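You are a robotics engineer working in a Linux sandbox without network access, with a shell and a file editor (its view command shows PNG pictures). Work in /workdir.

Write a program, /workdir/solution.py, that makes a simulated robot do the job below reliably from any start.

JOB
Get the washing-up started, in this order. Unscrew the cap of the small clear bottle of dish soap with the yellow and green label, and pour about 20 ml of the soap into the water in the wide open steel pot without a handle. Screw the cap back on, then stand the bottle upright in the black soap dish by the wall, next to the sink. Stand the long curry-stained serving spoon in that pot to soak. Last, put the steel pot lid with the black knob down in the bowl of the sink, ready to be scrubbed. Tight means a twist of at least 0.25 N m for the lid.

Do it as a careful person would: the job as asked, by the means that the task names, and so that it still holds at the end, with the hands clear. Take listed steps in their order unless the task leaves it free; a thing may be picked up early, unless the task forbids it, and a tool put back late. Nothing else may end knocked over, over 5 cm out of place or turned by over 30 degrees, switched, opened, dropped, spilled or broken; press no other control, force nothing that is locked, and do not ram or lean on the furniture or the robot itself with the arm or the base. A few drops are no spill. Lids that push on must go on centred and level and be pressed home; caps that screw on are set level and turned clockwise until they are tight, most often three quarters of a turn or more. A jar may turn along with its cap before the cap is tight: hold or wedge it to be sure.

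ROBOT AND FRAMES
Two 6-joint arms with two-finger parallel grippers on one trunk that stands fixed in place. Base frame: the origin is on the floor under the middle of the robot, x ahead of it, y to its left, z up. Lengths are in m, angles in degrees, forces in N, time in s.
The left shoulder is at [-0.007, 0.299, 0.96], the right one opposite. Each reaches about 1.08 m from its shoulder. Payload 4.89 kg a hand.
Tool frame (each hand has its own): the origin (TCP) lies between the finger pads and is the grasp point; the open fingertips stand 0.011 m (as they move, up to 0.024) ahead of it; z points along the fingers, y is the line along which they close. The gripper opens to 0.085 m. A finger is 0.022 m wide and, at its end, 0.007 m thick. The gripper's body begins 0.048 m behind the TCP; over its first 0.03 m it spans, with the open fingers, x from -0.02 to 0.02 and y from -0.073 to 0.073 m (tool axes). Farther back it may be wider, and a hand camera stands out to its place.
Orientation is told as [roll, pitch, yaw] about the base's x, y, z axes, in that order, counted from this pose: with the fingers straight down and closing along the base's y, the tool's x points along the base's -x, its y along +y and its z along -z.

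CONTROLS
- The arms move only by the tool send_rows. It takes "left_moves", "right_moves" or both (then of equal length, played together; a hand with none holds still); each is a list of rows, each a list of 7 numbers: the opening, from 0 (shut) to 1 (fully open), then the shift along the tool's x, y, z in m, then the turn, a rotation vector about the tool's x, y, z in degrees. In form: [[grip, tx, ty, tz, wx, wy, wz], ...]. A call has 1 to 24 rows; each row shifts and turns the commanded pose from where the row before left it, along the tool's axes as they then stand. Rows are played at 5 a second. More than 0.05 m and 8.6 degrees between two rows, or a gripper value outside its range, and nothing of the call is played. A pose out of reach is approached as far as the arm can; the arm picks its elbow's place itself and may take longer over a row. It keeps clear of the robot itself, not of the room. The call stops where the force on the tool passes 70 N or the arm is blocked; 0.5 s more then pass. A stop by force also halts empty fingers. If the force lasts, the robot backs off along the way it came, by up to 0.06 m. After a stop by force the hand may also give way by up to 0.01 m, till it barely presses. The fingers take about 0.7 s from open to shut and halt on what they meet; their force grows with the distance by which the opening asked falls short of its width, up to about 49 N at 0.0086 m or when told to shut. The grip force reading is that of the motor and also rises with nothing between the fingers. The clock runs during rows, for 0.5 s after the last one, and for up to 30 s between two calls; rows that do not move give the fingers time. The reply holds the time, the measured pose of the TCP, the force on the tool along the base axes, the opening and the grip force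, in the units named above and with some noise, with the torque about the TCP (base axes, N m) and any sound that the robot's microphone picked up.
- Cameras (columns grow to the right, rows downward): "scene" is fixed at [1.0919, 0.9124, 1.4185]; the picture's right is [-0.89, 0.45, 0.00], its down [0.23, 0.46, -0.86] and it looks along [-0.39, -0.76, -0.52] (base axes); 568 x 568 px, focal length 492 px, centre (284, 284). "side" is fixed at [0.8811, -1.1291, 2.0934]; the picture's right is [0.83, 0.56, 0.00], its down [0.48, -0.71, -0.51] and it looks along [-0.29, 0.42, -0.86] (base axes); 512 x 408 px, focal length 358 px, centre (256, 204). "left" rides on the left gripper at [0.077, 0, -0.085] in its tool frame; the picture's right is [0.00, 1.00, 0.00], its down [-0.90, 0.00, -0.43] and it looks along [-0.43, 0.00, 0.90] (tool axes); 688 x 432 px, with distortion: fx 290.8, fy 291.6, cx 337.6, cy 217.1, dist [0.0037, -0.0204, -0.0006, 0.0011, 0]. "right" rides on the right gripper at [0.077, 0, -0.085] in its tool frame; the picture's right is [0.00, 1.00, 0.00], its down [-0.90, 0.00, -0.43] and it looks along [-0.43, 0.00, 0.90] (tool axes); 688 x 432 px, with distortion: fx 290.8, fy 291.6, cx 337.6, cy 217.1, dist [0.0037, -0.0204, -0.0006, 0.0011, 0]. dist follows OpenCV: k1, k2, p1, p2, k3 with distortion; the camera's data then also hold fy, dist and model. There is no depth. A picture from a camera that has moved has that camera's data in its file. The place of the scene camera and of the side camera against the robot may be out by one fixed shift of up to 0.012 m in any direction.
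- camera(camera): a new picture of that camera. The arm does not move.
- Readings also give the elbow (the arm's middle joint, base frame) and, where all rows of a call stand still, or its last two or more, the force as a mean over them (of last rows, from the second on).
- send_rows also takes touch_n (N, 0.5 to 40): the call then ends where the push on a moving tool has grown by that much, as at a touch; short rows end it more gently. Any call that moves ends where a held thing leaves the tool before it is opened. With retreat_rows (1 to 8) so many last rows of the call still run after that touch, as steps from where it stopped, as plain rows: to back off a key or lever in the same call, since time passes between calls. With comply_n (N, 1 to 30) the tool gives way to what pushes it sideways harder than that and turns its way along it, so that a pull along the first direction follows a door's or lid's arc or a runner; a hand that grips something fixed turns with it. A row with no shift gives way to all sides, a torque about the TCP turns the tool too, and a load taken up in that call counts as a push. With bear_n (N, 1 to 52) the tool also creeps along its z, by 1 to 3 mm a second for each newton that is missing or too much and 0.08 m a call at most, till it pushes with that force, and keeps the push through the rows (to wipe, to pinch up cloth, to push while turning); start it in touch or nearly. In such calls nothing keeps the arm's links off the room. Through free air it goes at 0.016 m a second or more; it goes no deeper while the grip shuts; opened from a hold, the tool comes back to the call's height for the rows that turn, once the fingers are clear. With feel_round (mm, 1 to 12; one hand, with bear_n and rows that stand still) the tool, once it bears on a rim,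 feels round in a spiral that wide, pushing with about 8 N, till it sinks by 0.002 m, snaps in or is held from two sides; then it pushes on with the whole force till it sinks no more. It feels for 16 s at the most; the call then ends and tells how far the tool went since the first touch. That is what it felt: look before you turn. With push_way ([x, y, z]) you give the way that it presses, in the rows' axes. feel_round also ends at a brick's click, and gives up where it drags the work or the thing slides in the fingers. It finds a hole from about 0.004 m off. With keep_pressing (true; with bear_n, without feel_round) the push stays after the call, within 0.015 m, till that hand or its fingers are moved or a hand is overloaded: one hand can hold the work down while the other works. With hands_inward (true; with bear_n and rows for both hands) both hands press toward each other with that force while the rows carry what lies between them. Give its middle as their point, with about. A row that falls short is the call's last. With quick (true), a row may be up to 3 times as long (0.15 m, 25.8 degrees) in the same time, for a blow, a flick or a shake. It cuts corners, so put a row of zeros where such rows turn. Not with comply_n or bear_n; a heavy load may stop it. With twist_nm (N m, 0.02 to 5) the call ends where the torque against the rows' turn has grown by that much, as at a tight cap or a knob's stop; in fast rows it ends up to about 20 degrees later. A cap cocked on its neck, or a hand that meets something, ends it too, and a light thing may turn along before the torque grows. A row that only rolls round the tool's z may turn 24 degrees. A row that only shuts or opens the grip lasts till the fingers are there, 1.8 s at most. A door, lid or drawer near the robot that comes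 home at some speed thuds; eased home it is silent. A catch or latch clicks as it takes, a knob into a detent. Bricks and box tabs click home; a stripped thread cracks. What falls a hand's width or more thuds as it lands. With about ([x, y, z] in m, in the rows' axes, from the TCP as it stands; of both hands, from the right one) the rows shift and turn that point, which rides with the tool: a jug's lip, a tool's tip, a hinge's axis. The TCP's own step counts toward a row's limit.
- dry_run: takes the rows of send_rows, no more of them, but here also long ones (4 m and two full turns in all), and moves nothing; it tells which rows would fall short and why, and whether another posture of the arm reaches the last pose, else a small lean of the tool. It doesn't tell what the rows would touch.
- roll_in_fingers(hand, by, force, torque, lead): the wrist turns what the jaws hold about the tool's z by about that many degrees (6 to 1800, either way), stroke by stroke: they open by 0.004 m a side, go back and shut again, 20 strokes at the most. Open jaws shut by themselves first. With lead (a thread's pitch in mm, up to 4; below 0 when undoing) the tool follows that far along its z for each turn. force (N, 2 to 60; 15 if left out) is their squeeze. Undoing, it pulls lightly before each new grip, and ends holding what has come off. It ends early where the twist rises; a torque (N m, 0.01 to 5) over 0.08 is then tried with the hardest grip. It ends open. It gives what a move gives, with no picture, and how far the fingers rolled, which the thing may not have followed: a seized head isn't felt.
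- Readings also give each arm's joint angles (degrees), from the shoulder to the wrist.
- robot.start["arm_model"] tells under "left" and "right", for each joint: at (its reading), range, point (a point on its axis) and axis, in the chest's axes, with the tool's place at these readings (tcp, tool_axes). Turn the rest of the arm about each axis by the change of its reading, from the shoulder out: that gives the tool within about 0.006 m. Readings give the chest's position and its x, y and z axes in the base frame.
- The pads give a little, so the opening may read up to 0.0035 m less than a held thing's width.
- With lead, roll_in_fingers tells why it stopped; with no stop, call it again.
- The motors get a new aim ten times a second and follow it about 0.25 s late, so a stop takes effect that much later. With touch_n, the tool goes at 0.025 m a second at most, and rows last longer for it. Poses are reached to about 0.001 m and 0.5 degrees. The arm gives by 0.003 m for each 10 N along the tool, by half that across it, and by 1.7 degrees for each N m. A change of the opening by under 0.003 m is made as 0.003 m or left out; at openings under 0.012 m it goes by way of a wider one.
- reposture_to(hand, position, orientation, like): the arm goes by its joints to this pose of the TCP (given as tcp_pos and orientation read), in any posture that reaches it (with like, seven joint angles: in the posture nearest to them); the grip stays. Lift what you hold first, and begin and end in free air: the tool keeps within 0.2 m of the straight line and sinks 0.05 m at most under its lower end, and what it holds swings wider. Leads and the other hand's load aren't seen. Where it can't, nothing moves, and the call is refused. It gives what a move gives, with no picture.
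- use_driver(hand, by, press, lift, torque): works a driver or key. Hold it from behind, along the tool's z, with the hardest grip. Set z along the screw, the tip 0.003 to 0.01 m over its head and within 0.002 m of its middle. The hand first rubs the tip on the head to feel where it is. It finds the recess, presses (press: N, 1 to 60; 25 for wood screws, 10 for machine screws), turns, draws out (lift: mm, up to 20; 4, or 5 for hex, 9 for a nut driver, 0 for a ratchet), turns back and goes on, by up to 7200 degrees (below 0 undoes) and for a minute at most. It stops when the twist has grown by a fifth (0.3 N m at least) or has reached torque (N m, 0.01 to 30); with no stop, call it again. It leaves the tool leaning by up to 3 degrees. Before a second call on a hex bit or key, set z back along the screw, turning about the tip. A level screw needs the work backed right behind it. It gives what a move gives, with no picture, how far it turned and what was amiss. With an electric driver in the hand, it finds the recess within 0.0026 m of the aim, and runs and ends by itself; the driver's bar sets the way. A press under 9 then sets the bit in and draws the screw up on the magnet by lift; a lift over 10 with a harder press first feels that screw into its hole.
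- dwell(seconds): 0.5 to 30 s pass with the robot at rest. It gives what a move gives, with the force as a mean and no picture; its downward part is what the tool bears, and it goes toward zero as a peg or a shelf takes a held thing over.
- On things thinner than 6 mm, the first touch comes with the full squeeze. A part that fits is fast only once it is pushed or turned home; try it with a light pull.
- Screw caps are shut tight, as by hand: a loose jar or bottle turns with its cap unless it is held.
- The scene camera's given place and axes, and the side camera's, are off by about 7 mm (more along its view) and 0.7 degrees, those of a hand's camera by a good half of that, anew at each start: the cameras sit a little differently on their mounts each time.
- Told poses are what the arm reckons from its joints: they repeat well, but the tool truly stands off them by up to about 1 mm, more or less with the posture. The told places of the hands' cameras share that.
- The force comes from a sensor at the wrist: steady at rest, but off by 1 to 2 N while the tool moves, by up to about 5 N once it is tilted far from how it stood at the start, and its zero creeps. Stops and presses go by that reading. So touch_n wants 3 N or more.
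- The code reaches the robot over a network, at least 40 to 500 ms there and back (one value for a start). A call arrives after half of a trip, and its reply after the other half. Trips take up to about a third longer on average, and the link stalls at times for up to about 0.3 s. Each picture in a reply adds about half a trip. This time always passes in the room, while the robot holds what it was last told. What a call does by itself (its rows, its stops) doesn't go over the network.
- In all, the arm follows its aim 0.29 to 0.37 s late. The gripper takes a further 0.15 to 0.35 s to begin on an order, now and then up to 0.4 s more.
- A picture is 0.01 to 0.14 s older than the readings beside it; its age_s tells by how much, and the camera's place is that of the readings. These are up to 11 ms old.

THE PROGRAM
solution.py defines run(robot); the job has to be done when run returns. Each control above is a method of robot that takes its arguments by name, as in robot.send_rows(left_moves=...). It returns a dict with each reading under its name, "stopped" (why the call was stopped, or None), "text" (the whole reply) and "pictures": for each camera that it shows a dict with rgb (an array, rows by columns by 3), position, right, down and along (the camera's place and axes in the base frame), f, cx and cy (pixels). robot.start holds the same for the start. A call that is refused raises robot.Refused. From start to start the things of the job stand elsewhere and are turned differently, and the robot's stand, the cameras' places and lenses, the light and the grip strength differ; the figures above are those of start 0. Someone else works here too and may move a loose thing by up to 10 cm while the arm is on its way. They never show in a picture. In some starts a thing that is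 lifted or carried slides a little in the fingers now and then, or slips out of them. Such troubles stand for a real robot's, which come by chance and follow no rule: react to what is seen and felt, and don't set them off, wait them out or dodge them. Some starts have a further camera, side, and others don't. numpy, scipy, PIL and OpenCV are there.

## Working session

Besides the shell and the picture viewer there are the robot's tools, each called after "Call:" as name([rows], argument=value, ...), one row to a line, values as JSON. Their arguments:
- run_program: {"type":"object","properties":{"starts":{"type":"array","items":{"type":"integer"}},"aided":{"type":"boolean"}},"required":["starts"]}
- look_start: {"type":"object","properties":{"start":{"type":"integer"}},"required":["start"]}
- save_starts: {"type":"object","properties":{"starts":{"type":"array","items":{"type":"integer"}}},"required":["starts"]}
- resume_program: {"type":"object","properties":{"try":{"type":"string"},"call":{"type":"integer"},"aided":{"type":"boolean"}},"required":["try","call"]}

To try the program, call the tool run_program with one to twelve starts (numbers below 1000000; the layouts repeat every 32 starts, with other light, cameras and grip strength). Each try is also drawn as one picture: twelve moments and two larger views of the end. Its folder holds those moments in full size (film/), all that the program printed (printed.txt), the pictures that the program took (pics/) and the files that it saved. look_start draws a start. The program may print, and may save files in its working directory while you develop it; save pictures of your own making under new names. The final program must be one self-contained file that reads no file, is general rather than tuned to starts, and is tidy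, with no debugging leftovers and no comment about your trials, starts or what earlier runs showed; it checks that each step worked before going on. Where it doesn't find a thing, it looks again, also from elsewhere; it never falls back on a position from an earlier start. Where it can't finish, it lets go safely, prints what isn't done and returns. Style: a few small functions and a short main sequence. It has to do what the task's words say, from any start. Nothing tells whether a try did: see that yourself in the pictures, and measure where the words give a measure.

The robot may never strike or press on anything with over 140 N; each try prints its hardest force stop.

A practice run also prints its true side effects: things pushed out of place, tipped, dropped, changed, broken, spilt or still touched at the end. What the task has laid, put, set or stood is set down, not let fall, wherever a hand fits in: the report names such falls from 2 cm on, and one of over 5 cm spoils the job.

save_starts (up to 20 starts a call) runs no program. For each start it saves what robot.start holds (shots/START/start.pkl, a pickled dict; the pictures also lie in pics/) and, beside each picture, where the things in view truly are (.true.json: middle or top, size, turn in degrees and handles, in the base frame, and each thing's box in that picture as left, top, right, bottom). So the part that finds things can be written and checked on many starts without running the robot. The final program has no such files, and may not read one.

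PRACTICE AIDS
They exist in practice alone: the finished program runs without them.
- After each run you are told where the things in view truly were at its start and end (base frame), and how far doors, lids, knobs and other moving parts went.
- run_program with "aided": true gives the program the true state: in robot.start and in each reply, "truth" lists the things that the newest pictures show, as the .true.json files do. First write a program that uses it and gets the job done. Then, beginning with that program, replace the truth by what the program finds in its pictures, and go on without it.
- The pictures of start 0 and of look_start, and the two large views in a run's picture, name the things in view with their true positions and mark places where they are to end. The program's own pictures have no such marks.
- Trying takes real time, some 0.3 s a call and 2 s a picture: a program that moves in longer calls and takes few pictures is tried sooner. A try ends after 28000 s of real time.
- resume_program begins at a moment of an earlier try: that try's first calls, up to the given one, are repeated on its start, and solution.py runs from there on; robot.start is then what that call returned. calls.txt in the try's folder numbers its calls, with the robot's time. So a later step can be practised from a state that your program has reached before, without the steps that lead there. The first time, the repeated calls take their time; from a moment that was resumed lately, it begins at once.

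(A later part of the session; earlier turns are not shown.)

View /tmp/m_scene0.png

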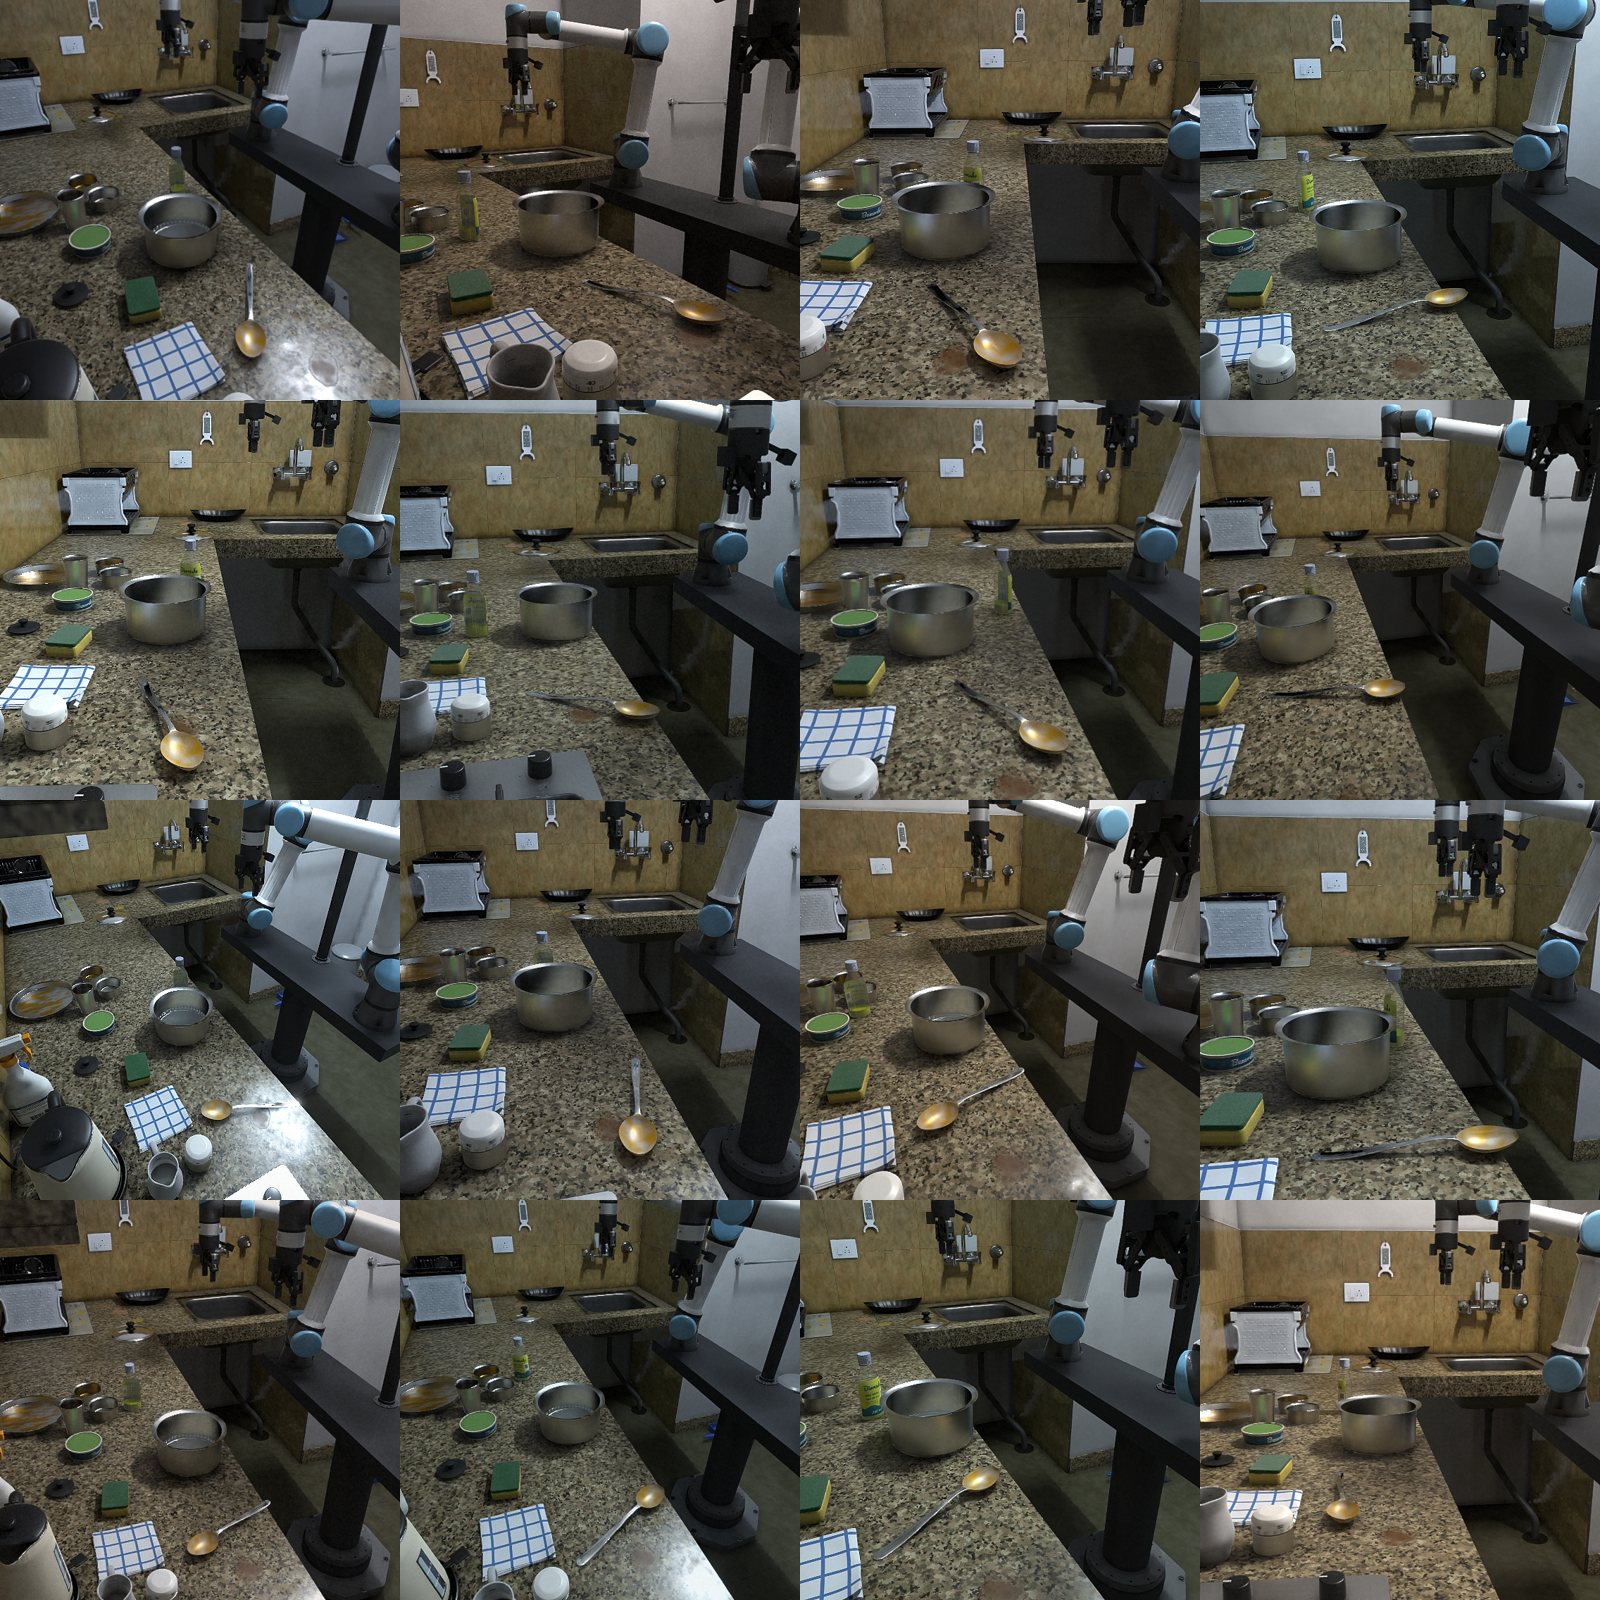

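```bash
cd /workdir; python3 -c "
from PIL import Image
for cam,sz,n,c in (('side',(512,408),9,3),('left',(516,324),12,3),('right',(516,324),12,3)):
  for k in (1,):
    M=Image.new('RGB',(sz[0]*c,sz[1]*(n//c)))
    for i in range(n):
        M.paste(Image.open(f'shots/{k+i}/pics/000_{cam}.png').resize(sz),(i%c*sz[0],i//c*sz[1]))
    M.save(f'/tmp/m_{cam}{k}.png')
import pickle
for s in range(0,32,2):
    d=pickle.load(open(f'shots/{s}/start.pkl','rb'))
    print(s,[(c,p['rgb'].shape[:2],p['f'],p.get('dist',[0])[:2]) for c,p in d['pictures'].items()])
"
```

```text
0 [('scene', (568, 568), 491.5, [0]), ('right', (432, 688), 290.8, array([ 0.0037, -0.0204])), ('left', (432, 688), 290.8, array([ 0.0037, -0.0204])), ('side', (408, 512), 358.1, [0])]
2 [('scene', (568, 568), 660.0, [0]), ('right', (432, 688), 290.8, array([ 0.0037, -0.0204])), ('left', (432, 688), 290.8, array([ 0.0037, -0.0204])), ('side', (408, 512), 252.8, [0])]
4 [('scene', (568, 568), 629.3, [0]), ('right', (432, 688), 290.8, array([ 0.0037, -0.0204])), ('left', (432, 688), 290.8, array([ 0.0037, -0.0204])), ('side', (408, 512), 351.5, [0])]
6 [('scene', (568, 568), 616.6, [0]), ('right', (432, 688), 290.8, array([ 0.0037, -0.0204])), ('left', (432, 688), 290.8, array([ 0.0037, -0.0204])), ('side', (408, 512), 361.3, [0])]
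8 [('scene', (568, 568), 432.0, [0]), ('right', (432, 688), 290.8, array([ 0.0037, -0.0204])), ('left', (432, 688), 290.8, array([ 0.0037, -0.0204])), ('side', (408, 512), 325.5, [0])]
10 [('scene', (568, 568), 477.4, [0]), ('right', (432, 688), 290.8, array([ 0.0037, -0.0204])), ('left', (432, 688), 290.8, array([ 0.0037, -0.0204])), ('side', (408, 512), 492.2, [0])]
12 [('scene', (568, 568), 646.6, [0]), ('right', (432, 688), 290.8, array([ 0.0037, -0.0204])), ('left', (432, 688), 290.8, array([ 0.0037, -0.0204])), ('side', (408, 512), 246.7, [0])]
14 [('scene', (568, 568), 572.5, [0]), ('right', (432, 688), 290.8, array([ 0.0037, -0.0204])), ('left', (432, 688), 290.8, array([ 0.0037, -0.0204])), ('side', (408, 512), 255.8, [0])]
16 [('scene', (568, 568), 705.3, [0]), ('right', (432, 688), 290.8, array([ 0.0037, -0.0204])), ('left', (432, 688), 290.8, array([ 0.0037, -0.0204])), ('side', (408, 512), 495.2, [0])]
18 [('scene', (568, 568), 485.8, [0]), ('right', (432, 688), 290.8, array([ 0.0037, -0.0204])), ('left', (432, 688), 290.8, array([ 0.0037, -0.0204])), ('side', (408, 512), 378.1, [0])]
20 [('scene', (568, 568), 476.2, [0]), ('right', (432, 688), 290.8, array([ 0.0037, -0.0204])), ('left', (432, 688), 290.8, array([ 0.0037, -0.0204])), ('side', (408, 512), 267.7, [0])]
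22 [('scene', (568, 568), 591.5, [0]), ('right', (432, 688), 290.8, array([ 0.0037, -0.0204])), ('left', (432, 688), 290.8, array([ 0.0037, -0.0204])), ('side', (408, 512), 339.6, [0])]
24 [('scene', (568, 568), 496.3, [0]), ('right', (432, 688), 290.8, array([ 0.0037, -0.0204])), ('left', (432, 688), 290.8, array([ 0.0037, -0.0204])), ('side', (408, 512), 300.6, [0])]
26 [('scene', (568, 568), 524.2, [0]), ('right', (432, 688), 290.8, array([ 0.0037, -0.0204])), ('left', (432, 688), 290.8, array([ 0.0037, -0.0204])), ('side', (408, 512), 316.4, [0])]
28 [('scene', (568, 568), 454.3, [0]), ('right', (432, 688), 290.8, array([ 0.0037, -0.0204])), ('left', (432, 688), 290.8, array([ 0.0037, -0.0204])), ('side', (408, 512), 339.1, [0])]
30 [('scene', (568, 568), 734.3, [0]), ('right', (432, 688), 290.8, array([ 0.0037, -0.0204])), ('left', (432, 688), 290.8, array([ 0.0037, -0.0204])), ('side', (408, 512), 253.2, [0])]
```

View /tmp/m_side1.png

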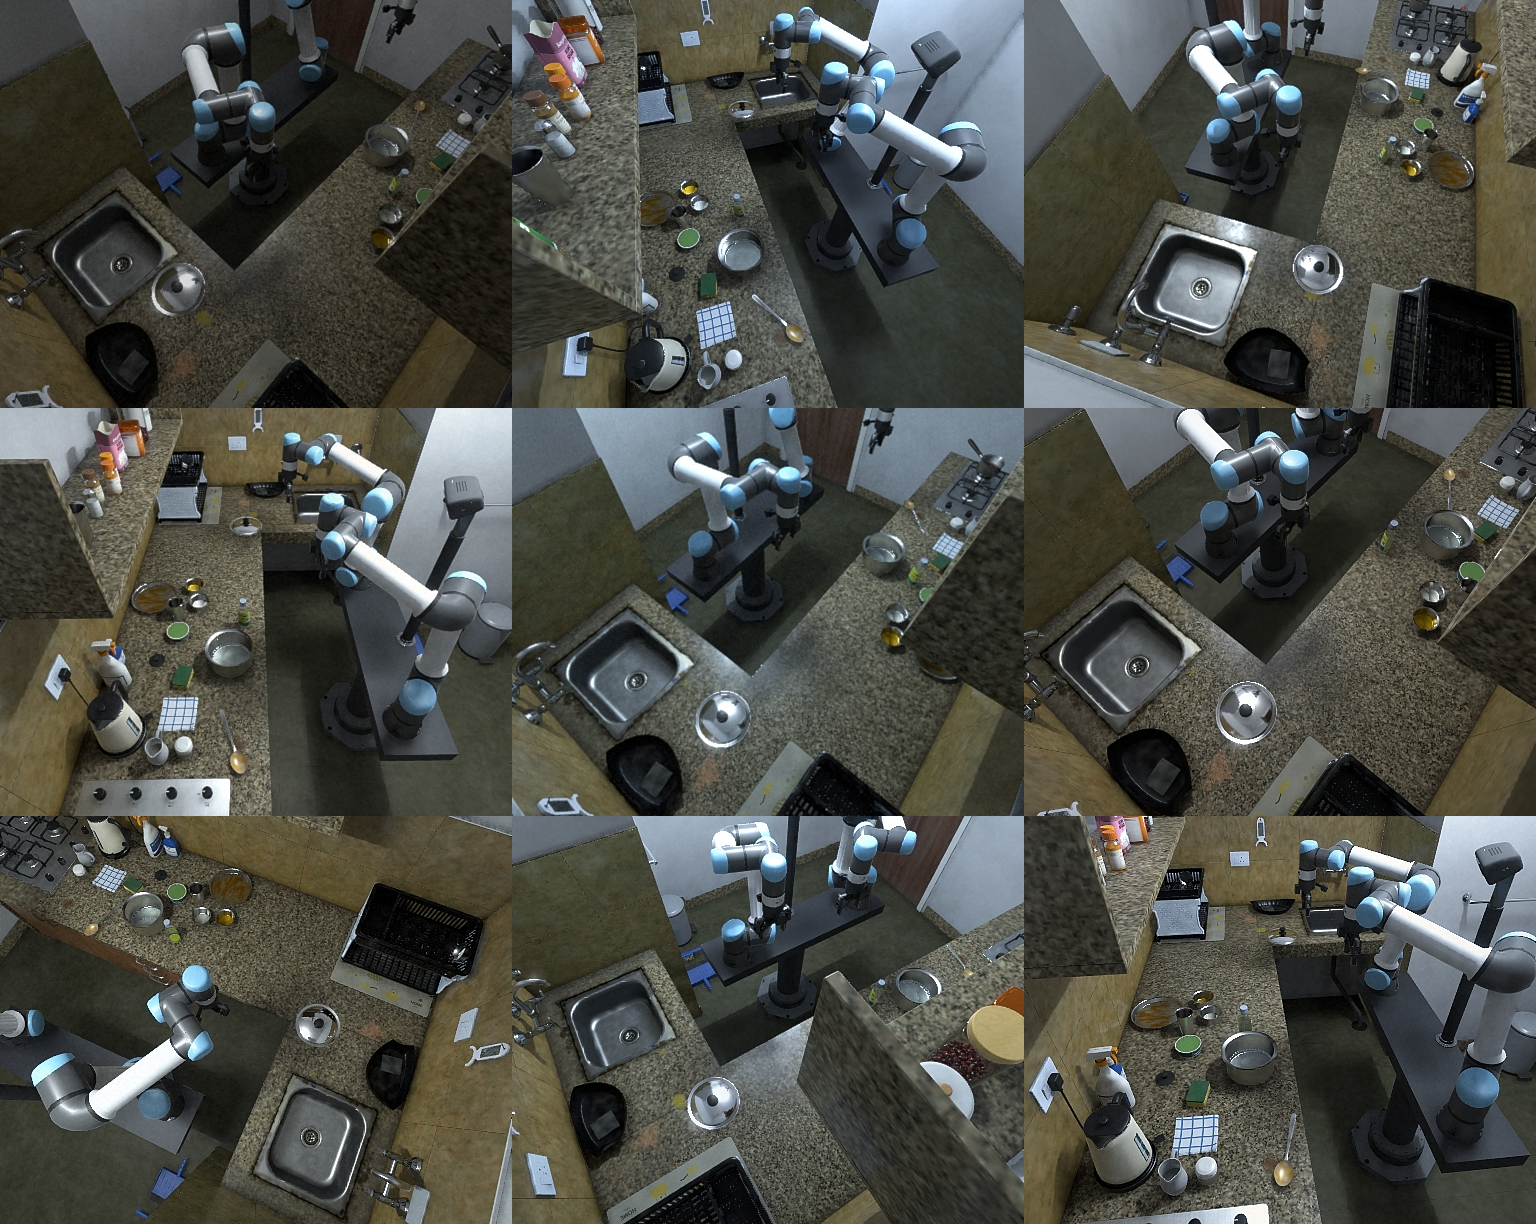

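```bash
mkdir -p /workdir/dev; cd /workdir/dev; cat > kin.py <<'EOF'
import numpy as np, pickle
from scipy.spatial.transform import Rotation as Rot
from scipy.optimize import least_squares
D=pickle.load(open('/workdir/shots/0/start.pkl','rb'))
M=D['arm_model']; CH=np.array([0,0,0.96])
R0=np.diag([-1.,1,-1])
IDX=[0,1,3,4,5,6]
def fk(h,q,pts=False):
    m=M[h]; R=np.eye(3); t=np.zeros(3); P=[]
    for i,k in enumerate(IDX):
        a=np.array(m['axis'][k]);a/=np.linalg.norm(a); p=np.array(m['point'][k])
        P.append(R@p+t+CH)
        r=Rot.from_rotvec(a*np.radians(q[i]-m['at'][k])).as_matrix()
        t=R@(p-r@p)+t; R=R@r
    T=R@np.array(m['tcp'])+t+CH; A=R@np.array(m['tool_axes']).T
    return (T,A,np.array(P)) if pts else (T,A)
def rng(h): return np.array([M[h]['range'][k] for k in IDX])
def ik(h,p,R,q0):
    def f(q):
        T,A=fk(h,q)
        return np.r_[T-p,0.2*Rot.from_matrix(A@R.T).as_rotvec()]
    r=rng(h)
    s=least_squares(f,np.clip(q0,r[:,0]+1e-3,r[:,1]-1e-3),bounds=(r[:,0],r[:,1]),x_scale=50,max_nfev=60)
    return s.x,np.linalg.norm(s.fun)
def aik(h,p,R):
    """analytic, all solutions in range"""
    p=np.array(p,float);R=R.copy()
    if h=='left':
        F=np.diag([1.,-1,1]); p=F@p; R=F@R@F
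    w=p-0.242*R[:,2]-np.array([0.06,-0.42,0.96]); d=np.hypot(*w[:2]); out=[]
    if d<0.134: return out
    for sh in (0,1):
        a=np.arctan2(w[1],w[0])-(np.arcsin(0.134/d) if sh==0 else np.pi-np.arcsin(0.134/d))
        fw=np.array([np.cos(a),np.sin(a),0]); lat=np.array([-np.sin(a),np.cos(a),0]); up=np.array([0,0,1.])
        z=R[:,2]
        for sg in (1,-1):
            l=sg*np.cross(z,lat)
            if np.linalg.norm(l)<1e-6: continue
            l/=np.linalg.norm(l)   # wrist1->wrist2 link direction
            q6=np.degrees(np.arctan2(sg*np.linalg.norm(np.cross(z,lat)),z@lat))
            w1=w-0.1*l; r,zz=w1@fw,w1[2]; L=np.hypot(r,zz)
            c=(L*L-0.425**2-0.392**2)/(2*0.425*0.392)
            if abs(c)>1: continue
            e=np.arccos(c)
            q2=np.arctan2(r,zz)-np.arctan2(0.392*np.sin(e),0.425+0.392*np.cos(e))
            la=np.degrees(np.arctan2(l@fw,l[2]))
            q2=np.degrees(q2);e=np.degrees(e)
            q5=(q2+e-la+90+66)%360-66
            x=R[:,0]
            q7=np.degrees(np.arctan2(np.cross(-l,x)@z,-l@x))
            q=np.array([(np.degrees(a)+180)%360-180,q2,e,q5,q6,q7]); r_=rng(h)
            if np.all(q>=r_[:,0]) and np.all(q<=r_[:,1]): out.append(q)
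    return out
def tool(az,down,roll=0):
    """fingers point along azimuth az, 'down' degrees below horizontal; roll 0: camera under/behind; 180: camera on top"""
    return (Rot.from_euler('z',az,degrees=True)*Rot.from_euler('y',down-90,degrees=True)).as_matrix()@R0@Rot.from_euler('z',roll,degrees=True).as_matrix()
if __name__=='__main__':
    np.set_printoptions(precision=3,suppress=True,linewidth=150)
    for s in (1,5,8):
        d=pickle.load(open(f'/workdir/shots/{s}/start.pkl','rb'))
        for h in ('left','right'):
            q=np.array(d[h+'_joint angles'])[IDX]; T,A=fk(h,q)
            print(h,q,T,d[h+'_tcp_pos'],aik(h,T,A))
    for h in ('left','right'):
        for i in range(3):
            r=rng(h);q=np.random.uniform(r[:,0],r[:,1]);T,A=fk(h,q);print(q,aik(h,T,A))
EOF
python3 kin.py
```

```text
left [-27.7 -17.5  96.   78.6  90.  -27.8] [0.438 0.467 1.202] [0.4377, 0.4671, 1.2014] [array([-27.714, -17.5  ,  96.009,  78.609,  90.002, -27.817]), array([-27.714,   9.438,  71.089, 260.626, -90.002, 152.183]), array([-166.498,  -77.227,   71.097,   -6.204,   89.933, -166.6  ]), array([-166.498,  -73.366,   96.002,  202.562,  -89.933,   13.4  ])]
right [-30.   -8.2  90.3  82.3  90.1 -30.2] [ 0.498 -0.519  1.193] [0.4979, -0.5192, 1.1927] [array([-29.991,  -8.199,  90.301,  82.307,  90.103, -30.194]), array([-29.991,  19.649,  59.322, 259.177, -90.103, 149.806])]
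left [-35.3 -17.4  98.3  80.9  90.  -35.2] [0.431 0.519 1.185] [0.4315, 0.5186, 1.185] [array([-35.314, -17.398,  98.308,  80.91 ,  90.002, -35.217]), array([-35.314,   9.618,  73.281, 262.898, -90.002, 144.783])]
right [-5.8 -8.2 86.1 77.9 90.  -5.7] [ 0.494 -0.329  1.221] [0.4937, -0.3296, 1.2205] [array([-5.792, -8.196, 86.098, 77.908, 90.003, -5.695]), array([ -5.792,  19.881,  54.862, 254.748, -90.003, 174.305]), array([-150.615,  -72.341,   54.863,  -17.481,   89.994, -150.517]), array([-150.615,  -73.58 ,   86.098,  192.515,  -89.994,   29.483])]
left [39.3  6.5 72.8 79.3 90.  39.4] [ 0.388 -0.021  1.213] [0.3878, -0.0214, 1.2133] [array([39.299,  6.494, 72.814, 79.308, 90.002, 39.396]), array([  39.299,   42.075,   20.667,  242.742,  -90.002, -140.604]), array([-112.49 ,  -61.899,   20.668,  -41.229,   89.999, -112.393]), array([-112.49 ,  -75.896,   72.814,  176.919,  -89.999,   67.607])]
right [-20.9 -21.2  86.3  65.2  90.  -21. ] [ 0.39  -0.403  1.279] [0.3903, -0.4026, 1.2794] [array([-20.891, -21.197,  86.3  ,  65.209,  90.003, -20.994]), array([-20.891,   4.727,  64.647, 249.48 , -90.003, 159.006]), array([-153.022,  -66.456,   64.661,   -1.863,   89.92 , -153.125]), array([-153.022,  -60.758,   86.288,  205.461,  -89.92 ,   26.875])]
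[  55.047    8.254   97.68    -6.053 -160.907  134.716] [array([ 55.032,  12.989, 123.993, 205.003, 160.889, -45.298]), array([  55.032,    8.235,   97.701,   -6.042, -160.889,  134.702])]
[  98.482   87.482   69.409  219.93  -167.289  -10.818] [array([ 98.477,  72.655,  65.117,  20.784, 167.294, 169.204]), array([  98.477,   87.466,   69.436,  219.914, -167.294,  -10.796])]
[ -55.131   21.763   15.708   66.956   98.132 -157.388] [array([ -55.126,   21.824,   15.6  ,   66.907,   98.135, -157.387])]
[-120.183    9.101   29.033    8.163   42.973  -56.261] [array([-120.175,    9.096,   29.051,    8.185,   42.975,  -56.251]), array([-120.175,   23.916,   28.417,  202.371,  -42.975,  123.749]), array([  97.218,  -52.374,   57.728,  168.952, -142.002,    2.466])]
[ 143.409   24.748  159.929  -57.707  109.477 -135.869] [array([ 143.393,   24.742,  159.943,  -57.697,  109.461, -135.856]), array([ 143.393,  -50.042,  154.888,   42.464, -109.461,   44.144])]
[ 77.692 -24.276 122.79  -56.587 136.997  83.973] [array([ 77.687, -24.291, 122.813, -56.583, 137.005,  83.988]), array([  77.687,  -57.918,  145.087,  112.064, -137.005,  -96.012]), array([  -7.007,  -81.039,  149.177,  199.534,  110.699, -170.923]), array([  -7.007,  -83.55 ,  120.21 ,  -11.944, -110.699,    9.077])]
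```

```bash
cd /workdir/dev; cat > lib.py <<'EOF'
import numpy as np, cv2, pickle
from scipy.spatial.transform import Rotation as Rot
np.set_printoptions(precision=4,suppress=True,linewidth=170)
R0=np.diag([-1.,1,-1]); UP=np.array([0,0,1.])
def rot(v): return Rot.from_rotvec(v,degrees=True).as_matrix()
def tool(az,down=90,roll=0):
    return rot([0,0,az])@rot([0,down-90,0])@R0@rot([0,0,roll])
def rpy(R): return Rot.from_matrix(R@R0).as_euler('xyz',degrees=True).tolist()
class Rig:
    def __init__(s,robot):
        s.robot=robot; s.r=robot.start; s.grip={h:(1.0 if s.r[h+'_width']>0.083 else (0.0 if s.r[h+'_gripper_force']>5 else s.r[h+'_width']/0.085)) for h in('left','right')}; s.pics=[]
    def call(s,name,**k):
        r=getattr(s.robot,name)(**k); s.r={**s.r,**r}
        if r.get('stopped'): print('  STOP',name,r['stopped'])
        return r
    def pose(s,h):
        return np.array(s.r[h+'_tcp_pos']),Rot.from_euler('xyz',s.r[h+'_orientation'],degrees=True).as_matrix()@R0
    def rows(s,h,p,R,step=0.045,turn=8,n=None):
        p0,A=s.pose(h); p=p0 if p is None else np.array(p,float); R=A if R is None else R
        w=Rot.from_matrix(A.T@R).as_rotvec(degrees=True)
        n=n or max(1,int(np.ceil(max(np.linalg.norm(p-p0)/step,np.linalg.norm(w)/turn))))
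        return [[s.grip[h],*((A@rot(w*i/n)).T@(p-p0)/n),*(w/n)] for i in range(n)]
    def send(s,h,rows,**k):
        for i in range(0,len(rows),24):
            r=s.call('send_rows',**{h+'_moves':[[float(v) for v in x] for x in rows[i:i+24]]},**k)
            if r['stopped']: break
        return r
    def move(s,h,p=None,R=None,step=0.045,turn=8,**k):
        r=s.send(h,s.rows(h,p,R,step,turn),**k)
        if p is not None and not r['stopped'] and np.linalg.norm(s.pose(h)[0]-p)>0.004: print('  SHORT',h,p,s.pose(h)[0],r['text'][:300])
        return r
    def fingers(s,h,w):
        s.grip[h]=float(np.clip(w/0.085,0,1)); return s.send(h,[[s.grip[h],0,0,0,0,0,0]])
    def look(s,c,tag=''):
        r=s.robot.camera(camera=c); p=dict(r['pictures'][c]); p['tag']=tag; p['cam']=c; p['truth']=r.get('truth'); p['pose']={h:s.pose(h) for h in('left','right')}
        s.pics.append(p); return p
    def save(s,n='pics.pkl'): pickle.dump(s.pics,open(n,'wb'))
    def q(s,h): return s.r[h+'_joint angles']
def truth(r):
    t=r['truth']; t=t['things'] if isinstance(t,dict) else t
    return {x['name']:x for x in t}
EOF
cat > build.sh <<'EOF'
#!/bin/bash
cd /workdir/dev; cat "$@" > /workdir/solution.py
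EOF
chmod +x build.sh
cat > e1.py <<'EOF'
def run(robot):
    g=Rig(robot)
    print(robot.start['truth'])
    T=truth(robot.start); b=np.array(T['dish soap bottle']['centre'])
    r=g.move('left',[0.5,0.3,1.25],tool(0,60)); print(r['text']); print([k for k in r], r['pictures'].keys())
    g.look('left')
    g.move('left',[0.6,0.45,1.15],tool(0,55)); g.look('left')
    g.move('left',[0.5,0.45,1.25],tool(0,0)); g.look('left')
    g.move('left',[0.45,0.45,1.25],tool(0,60))
    g.move('right',[0.5,-0.3,1.25],tool(0,0)); g.look('right')
    g.move('right',[0.5,-0.8,1.2],tool(-60,55)); g.look('right')
    g.move('right',[0.2,-0.85,1.2],tool(-90,55)); g.look('right')
    g.move('right',[0.3,-0.85,1.25],tool(-90,0)); g.look('right')
    g.move('right',[0.5,-0.6,1.2],tool(-30,55))
    g.move('right',[0.55,-0.2,1.15],tool(45,45)); g.look('right')
    g.move('right',b+[-0.08,-0.08,0.12],tool(45,45)); g.look('right')
    print(g.q('right'))
    for s in (0.5,0.5,0.5,2,2,2,10,10,10,30,30):
        r=g.call('dwell',seconds=s); print(s,r['clock'],r['right_wrist_force'],r['right_torque'],r['left_wrist_force'],r['left_torque'])
    print(r['text'])
    g.save()
EOF
./build.sh lib.py e1.py
```

```text
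(no output)
```

Call:
run_program(starts=[0], aided=true)

```text
start 0: the program ran to its end; ended at 137 s after 31 calls; force stops 0; side effects: none; picture: runs/003_start0/film.png
truly, at the start (base frame, m): dish soap bottle middle [0.697, -0.003, 0.93], turned 21.0 degrees; rice pot middle [0.8, 0.25, 0.902], turned -180.0 degrees; black soap dish top [0.555, -1.184, 0.854], turned 180.0 degrees; serving spoon middle [0.754, 0.498, 0.861], turned 56.0 degrees; pot lid middle [0.739, -0.95, 0.878], turned -83.0 degrees; sink top [0.14, -1.0, 0.68], turned -180.0 degrees; lid middle [0.697, -0.003, 1.002], turned 21.0 degrees
truly, at the end (base frame, m): dish soap bottle middle [0.697, -0.003, 0.93], turned 21.0 degrees; rice pot middle [0.8, 0.25, 0.902], turned -180.0 degrees; black soap dish top [0.555, -1.184, 0.854], turned 180.0 degrees; serving spoon middle [0.754, 0.498, 0.861], turned 56.0 degrees; pot lid middle [0.739, -0.95, 0.878], turned -83.0 degrees; sink top [0.14, -1.0, 0.68], turned -180.0 degrees; lid middle [0.697, -0.003, 1.002], turned 21.0 degrees; curd bowl middle [0.925, -0.045, 0.872], turned -180.0 degrees; dal bowl middle [0.965, -0.165, 0.872], turned -180.0 degrees; tea tumbler middle [1.025, 0.025, 0.901], turned -180.0 degrees
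truly, parts that move: tap spout turns from 0 (shut) to -75 (open) degrees: 0 at the start, 0 to 0 on the way, 0 at the end; left tap handle turns from 0 (shut) to 90 (open) degrees: 0 at the start, 0 to 0 on the way, 0 at the end; right tap handle turns from 0 (shut) to 90 (open) degrees: 0 at the start, 0 to 0 on the way, 0 at the end
width: 0.0851
right_gripper_force: 0.1
right_joint angles: [-21.7, -7.6, 0.0, 86.7, 79.1, 89.9, -21.7]
right_elbow: [0.0101, -0.393, 1.381]
left joints allow a turn about the tool's z of: [170.0, -170.0]
chest position: [-0.0001, 0.0, 0.9599]
chest axes: [[1.0, 0.0001, 0.0], [-0.0001, 1.0, 0.0], [0.0, 0.0, 1.0]]
['stopped', 'text', 'clock', 'left_tcp_pos', 'left_orientation', 'left_wrist_force', 'left_torque', 'left_width', 'left_gripper_force', 'left_joint angles', 'left_elbow', 'right_tcp_pos', 'right_orientation', 'right_wrist_force', 'right_torque', 'right_width', 'right_gripper_force', 'right_joint angles', 'right_elbow', "left joints allow a turn about the tool's z of", 'chest position', 'chest axes', 'truth', 'pictures'] dict_keys([])
[10.4, 9.1, 0.0, 115.3, 163.8, 66.1, -26.2]
0.5 32.2 [1.4, -1.0, -2.4] [0.28, -0.08, 0.16] [-0.3, -0.1, 2.9] [0.01, 0.12, -0.03]
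0.5 33.6 [1.4, -1.0, -2.2] [0.27, -0.06, 0.16] [-0.5, -0.1, 3.1] [-0.01, 0.11, -0.03]
0.5 34.8 [1.4, -1.2, -2.2] [0.29, -0.08, 0.17] [-0.2, 0.1, 3.1] [-0.01, 0.14, -0.04]
2 37.6 [1.4, -1.1, -2.2] [0.26, -0.07, 0.15] [-0.3, 0.0, 3.1] [-0.01, 0.13, -0.04]
2 40.3 [1.4, -1.1, -2.1] [0.27, -0.06, 0.16] [-0.2, -0.2, 3.0] [0.03, 0.15, -0.03]
2 43.0 [1.4, -1.1, -2.2] [0.27, -0.06, 0.16] [-0.1, 0.0, 3.3] [-0.01, 0.18, -0.04]
10 53.8 [1.4, -1.2, -2.1] [0.27, -0.06, 0.18] [-0.3, 0.2, 3.1] [-0.03, 0.14, -0.05]
10 64.5 [1.3, -1.2, -2.2] [0.28, -0.07, 0.17] [-0.2, -0.1, 3.2] [0.01, 0.16, -0.03]
10 75.2 [1.4, -1.1, -1.9] [0.26, -0.05, 0.17] [0.0, -0.2, 3.2] [0.01, 0.17, -0.02]
30 106.0 [1.6, -1.0, -2.2] [0.26, -0.05, 0.16] [-0.3, -0.2, 3.4] [0.02, 0.17, -0.02]
30 136.7 [1.7, -1.1, -2.2] [0.27, -0.04, 0.19] [-0.1, -0.4, 3.3] [0.05, 0.19, -0.01]
clock: 136.7
left_tcp_pos: [0.4501, 0.4506, 1.25]
left_orientation: [0.0, -30.2, -0.2]
left_wrist_force: [-0.1, -0.4, 3.3]
left_mean force: [-0.05, -0.34, 3.34]
left_torque: [0.05, 0.19, -0.01]
left_width: 0.0851
left_gripper_force: 0.0
left_joint angles: [-36.4, -33.5, 0.0, 108.3, 99.9, 72.5, -32.7]
left_elbow: [-0.124, 0.2749, 1.3149]
right_tcp_pos: [0.6167, -0.0822, 1.0506]
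right_orientation: [0.0, -45.2, 45.3]
right_wrist_force: [1.7, -1.1, -2.2]
right_mean force: [1.58, -1.1, -2.12]
right_torque: [0.27, -0.04, 0.19]
right_width: 0.0851
right_gripper_force: 0.0
right_joint angles: [10.4, 9.1, 0.0, 115.4, 164.0, 66.0, -26.2]
right_elbow: [0.1249, -0.4012, 1.3801]
chest position: [-0.0001, 0.0, 0.9599]
chest axes: [[1.0, 0.0, 0.0], [0.0, 1.0, 0.0], [0.0, 0.0, 1.0]]
```

```bash
cd /workdir; ls -la runs/003_start0 runs/003_start0/pics | head -50; head -c 2500 runs/003_start0/printed.txt; cat runs/003_start0/calls.txt | cut -c1-200 | head -8
cat > dev/mont.py <<'EOF'
import sys,glob
from PIL import Image
def mont(ims,out,c=3,scale=1.0):
    ims=[Image.open(i) if isinstance(i,str) else (i if isinstance(i,Image.Image) else Image.fromarray(i)) for i in ims]
    w=int(max(i.width for i in ims)*scale);h=int(max(i.height for i in ims)*scale)
    M=Image.new('RGB',(w*min(c,len(ims)),h*((len(ims)+c-1)//c)))
    for k,i in enumerate(ims): M.paste(i.resize((int(i.width*scale),int(i.height*scale)),Image.LANCZOS),(k%c*w,k//c*h))
    M.save(out)
if __name__=='__main__':
    mont(sys.argv[3:],'/tmp/m.png',int(sys.argv[1]),float(sys.argv[2]))
EOF
python3 dev/mont.py 3 1 $(ls runs/003_start0/pics/*.png | grep -v 000_)
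```

```text
runs/003_start0:
total 9020
drwxr-xr-x 4 agent agent    4096 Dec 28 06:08 .
drwxr-xr-x 3 agent agent    4096 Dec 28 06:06 ..
-rw-r--r-- 1 agent agent     536 Jan  1  1970 calls.txt
drwxr-xr-x 2 agent agent    4096 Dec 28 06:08 film
-rw-r--r-- 1 agent agent 1162154 Jan  1  1970 film.png
drwxr-xr-x 2 agent agent    4096 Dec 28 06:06 pics
-rw-r--r-- 1 agent agent 8042448 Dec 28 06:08 pics.pkl
-rw-r--r-- 1 agent agent    3901 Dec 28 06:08 printed.txt
-rw-r--r-- 1 agent agent    3468 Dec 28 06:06 solution.py

runs/003_start0/pics:
total 5300
drwxr-xr-x 2 agent agent   4096 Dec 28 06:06 .
drwxr-xr-x 4 agent agent   4096 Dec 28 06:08 ..
-rw-r--r-- 1 agent agent    273 Jan  1  1970 000_left.json
-rw-r--r-- 1 agent agent 442193 Jan  1  1970 000_left.png
-rw-r--r-- 1 agent agent    271 Jan  1  1970 000_right.json
-rw-r--r-- 1 agent agent 420799 Jan  1  1970 000_right.png
-rw-r--r-- 1 agent agent    198 Jan  1  1970 000_scene.json
-rw-r--r-- 1 agent agent 482718 Jan  1  1970 000_scene.png
-rw-r--r-- 1 agent agent    198 Jan  1  1970 000_side.json
-rw-r--r-- 1 agent agent 367470 Jan  1  1970 000_side.png
-rw-r--r-- 1 agent agent    274 Jan  1  1970 002_left.json
-rw-r--r-- 1 agent agent 482329 Jan  1  1970 002_left.png
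-rw-r--r-- 1 agent agent    274 Jan  1  1970 004_left.json
-rw-r--r-- 1 agent agent 477426 Jan  1  1970 004_left.png
-rw-r--r-- 1 agent agent    273 Jan  1  1970 007_left.json
-rw-r--r-- 1 agent agent 384857 Jan  1  1970 007_left.png
-rw-r--r-- 1 agent agent    276 Jan  1  1970 011_right.json
-rw-r--r-- 1 agent agent 353446 Jan  1  1970 011_right.png
-rw-r--r-- 1 agent agent    279 Jan  1  1970 013_right.json
-rw-r--r-- 1 agent agent 390048 Jan  1  1970 013_right.png
-rw-r--r-- 1 agent agent    276 Jan  1  1970 016_right.json
-rw-r--r-- 1 agent agent 377085 Jan  1  1970 016_right.png
-rw-r--r-- 1 agent agent    276 Jan  1  1970 018_right.json
-rw-r--r-- 1 agent agent 350513 Jan  1  1970 018_right.png
-rw-r--r-- 1 agent agent    278 Jan  1  1970 022_right.json
-rw-r--r-- 1 agent agent 406776 Jan  1  1970 022_right.png
-rw-r--r-- 1 agent agent    277 Jan  1  1970 024_right.json
-rw-r--r-- 1 agent agent 407338 Jan  1  1970 024_right.png
[{'name': 'dish soap bottle', 'centre': [0.697, -0.003, 0.93], 'size': [0.058, 0.043, 0.16], 'yaw': 21.0, 'tilt': 0, 'foot_top_z': [0.85, 1.01]}, {'name': 'rice pot', 'centre': [0.8, 0.25, 0.902], 'size': [0.208, 0.203, 0.105], 'yaw': -180.0, 'tilt': 0, 'foot_top_z': [0.85, 0.955]}, {'name': 'black soap dish', 'top': [0.555, -1.184, 0.854], 'size': [0.19, 0.116], 'yaw': 180.0}, {'name': 'serving spoon', 'centre': [0.754, 0.498, 0.861], 'size': [0.268, 0.057, 0.021], 'yaw': 56.0, 'tilt': 0, 'foot_top_z': [0.85, 0.872], 'handles': [[0.733, 0.467, 0.86]]}, {'name': 'pot lid', 'centre': [0.739, -0.95, 0.878], 'size': [0.216, 0.216, 0.056], 'yaw': -83.0, 'tilt': 0, 'foot_top_z': [0.85, 0.905], 'handles': [[0.739, -0.95, 0.898]]}, {'name': 'sink', 'top': [0.14, -1.0, 0.68], 'size': [0.32, 0.27], 'yaw': -180.0}, {'name': 'lid', 'centre': [0.697, -0.003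, 1.002], 'size': [0.029, 0.029, 0.022], 'yaw': 21.0, 'tilt': 0, 'foot_top_z': [0.991, 1.013]}]
clock: 2.2
left_tcp_pos: [0.5, 0.3003, 1.25]
left_orientation: [-0.4, -30.0, 0.0]
left_wrist_force: [-0.4, -0.3, 3.4]
left_torque: [0.04, 0.14, -0.01]
left_width: 0.0851
left_gripper_force: 0.0
left_joint angles: [-2.9, -22.4, 0.0, 104.1, 111.6, 88.1, -2.5]
left_elbow: [-0.1011, 0.405, 1.3529]
right_tcp_pos: [0.5079, -0.4539, 1.2134]
right_orientation: [0.0, -0.1, 0.0]
right_wrist_force: [0.2, 0.1, 0.2]
right_torque: [-0.01, 0.03, -0.01]
right_width: 0.0851
right_gripper_force: 0.1
right_joint angles: [-21.7, -7.6, 0.0, 86.7, 79.1, 89.9, -21.7]
right_elbow: [0.0101, -0.393, 1.381]
left joints allow a turn about the tool's z of: [170.0, -170.0]
chest position: [-0.0001, 0.0, 0.9599]
chest axes: [[1.0, 0.0001, 0.0], [-0.0001, 1.0, 0.0], [0.0, 0.0, 1.0]]
['stopped', 'text', 'clock', 'left_tcp_pos', 'left_orientation', 'left_wrist_force', 'left_torque', 'left_width', 'left_gripper_force', 'left_joint angles', 'left_elbow', 'right_tcp_pos', 'right_orientation', 'right_wrist_force', 'right_torque', 'right_width', 'right_gripper_force', 'right_joint angles', 'right_elbow', "left joints allow a turn about the tool's z of", 'chest position', 'chest axes', 'truth', 'pictures'] dict_keys([])
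[10.4, 9.1, 0.0, 115.3, 163.8, 66.1, -26.2]
0.5 32.2 [1.4, -1.0, -2.4] [0.28, -0.08, 0.16] [-0.3, -0.1, 2.9] [0.01, 0.12, -0.03]
0.5 33.6 [1.4, -1.0, -2.2] [0.27, -0.06, 0.16] [-0.5, -0.1, 3.1] [-0.01, 0.11, -0.03]
0.5 34.8 [1.4, -1.2, -2.2] [0.29, -0.08, 0.17] [-0.2, 0.1, 3.1] [-0.01, 0.14, -0.04]
2 37.6 [1.4, -1.1, -2.2] [0.26, -0.07, 0.15] [-1 2.2 s send_rows
2 2.5 s camera
3 4.5 s send_rows
4 4.7 s camera
5 7.2 s send_rows
6 7.4 s camera
7 10.0 s send_rows
8 13.3 s send_rows
```

View /tmp/m.png

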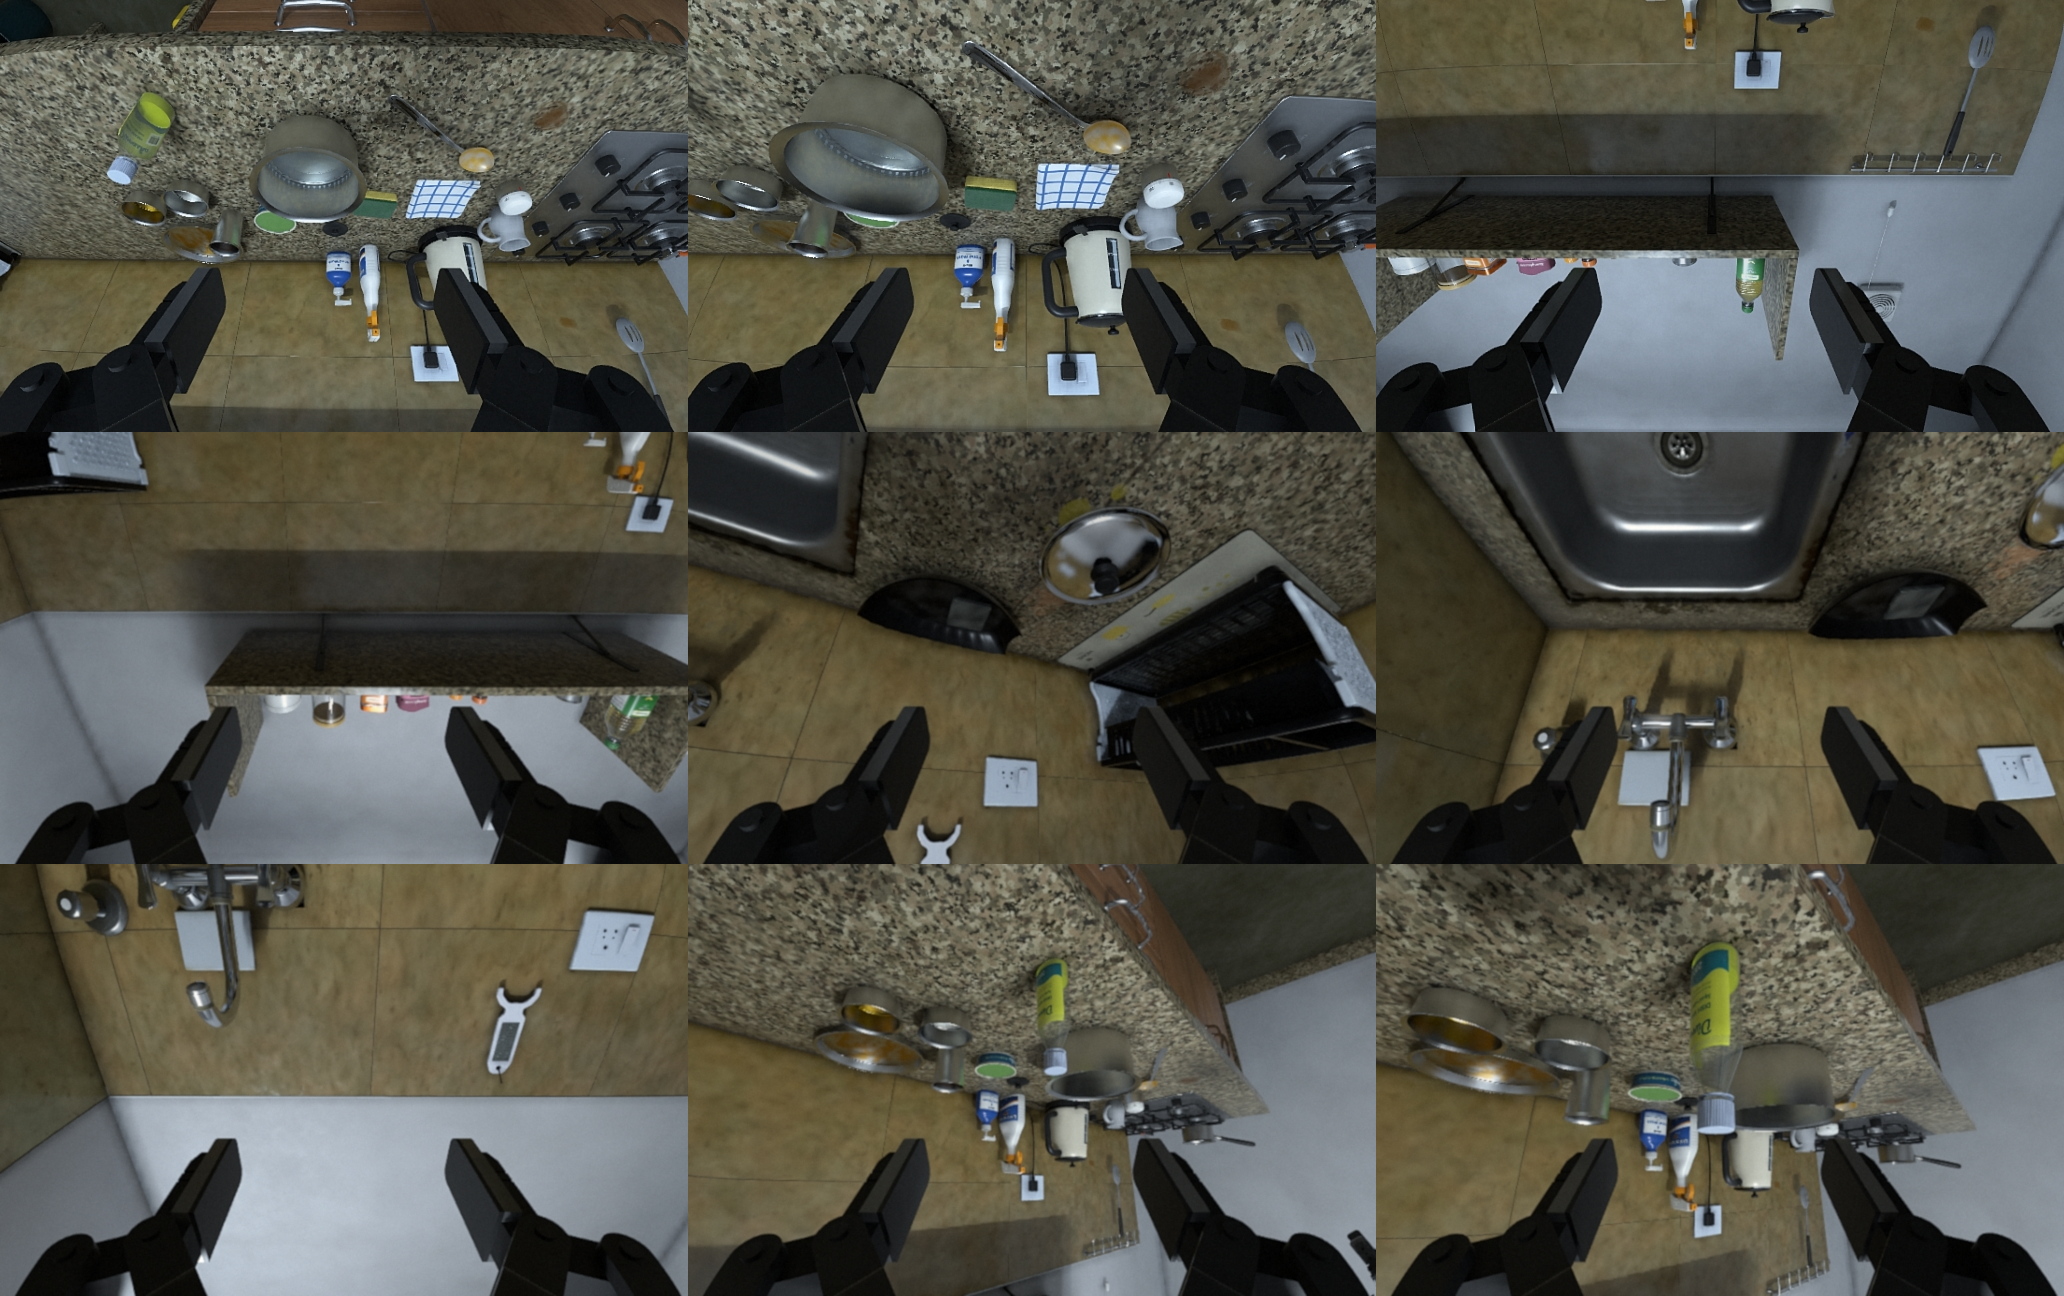

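```bash
cd /workdir; python3 -c "
import sys; sys.path.insert(0,'dev')
from mont import *
d='runs/003_start0/pics/'
a=Image.open(d+'002_left.png').crop((90,80,200,200)).rotate(180).resize((660,720),Image.BICUBIC)
b=Image.open(d+'024_right.png').crop((260,60,420,280)).rotate(180).resize((523,720),Image.BICUBIC)
c=Image.open(d+'000_scene.png').crop((215,195,285,285)).resize((560,720),Image.BICUBIC)
mont([a,b,c],'/tmp/m.png')
"
```

```text
(no output)
```

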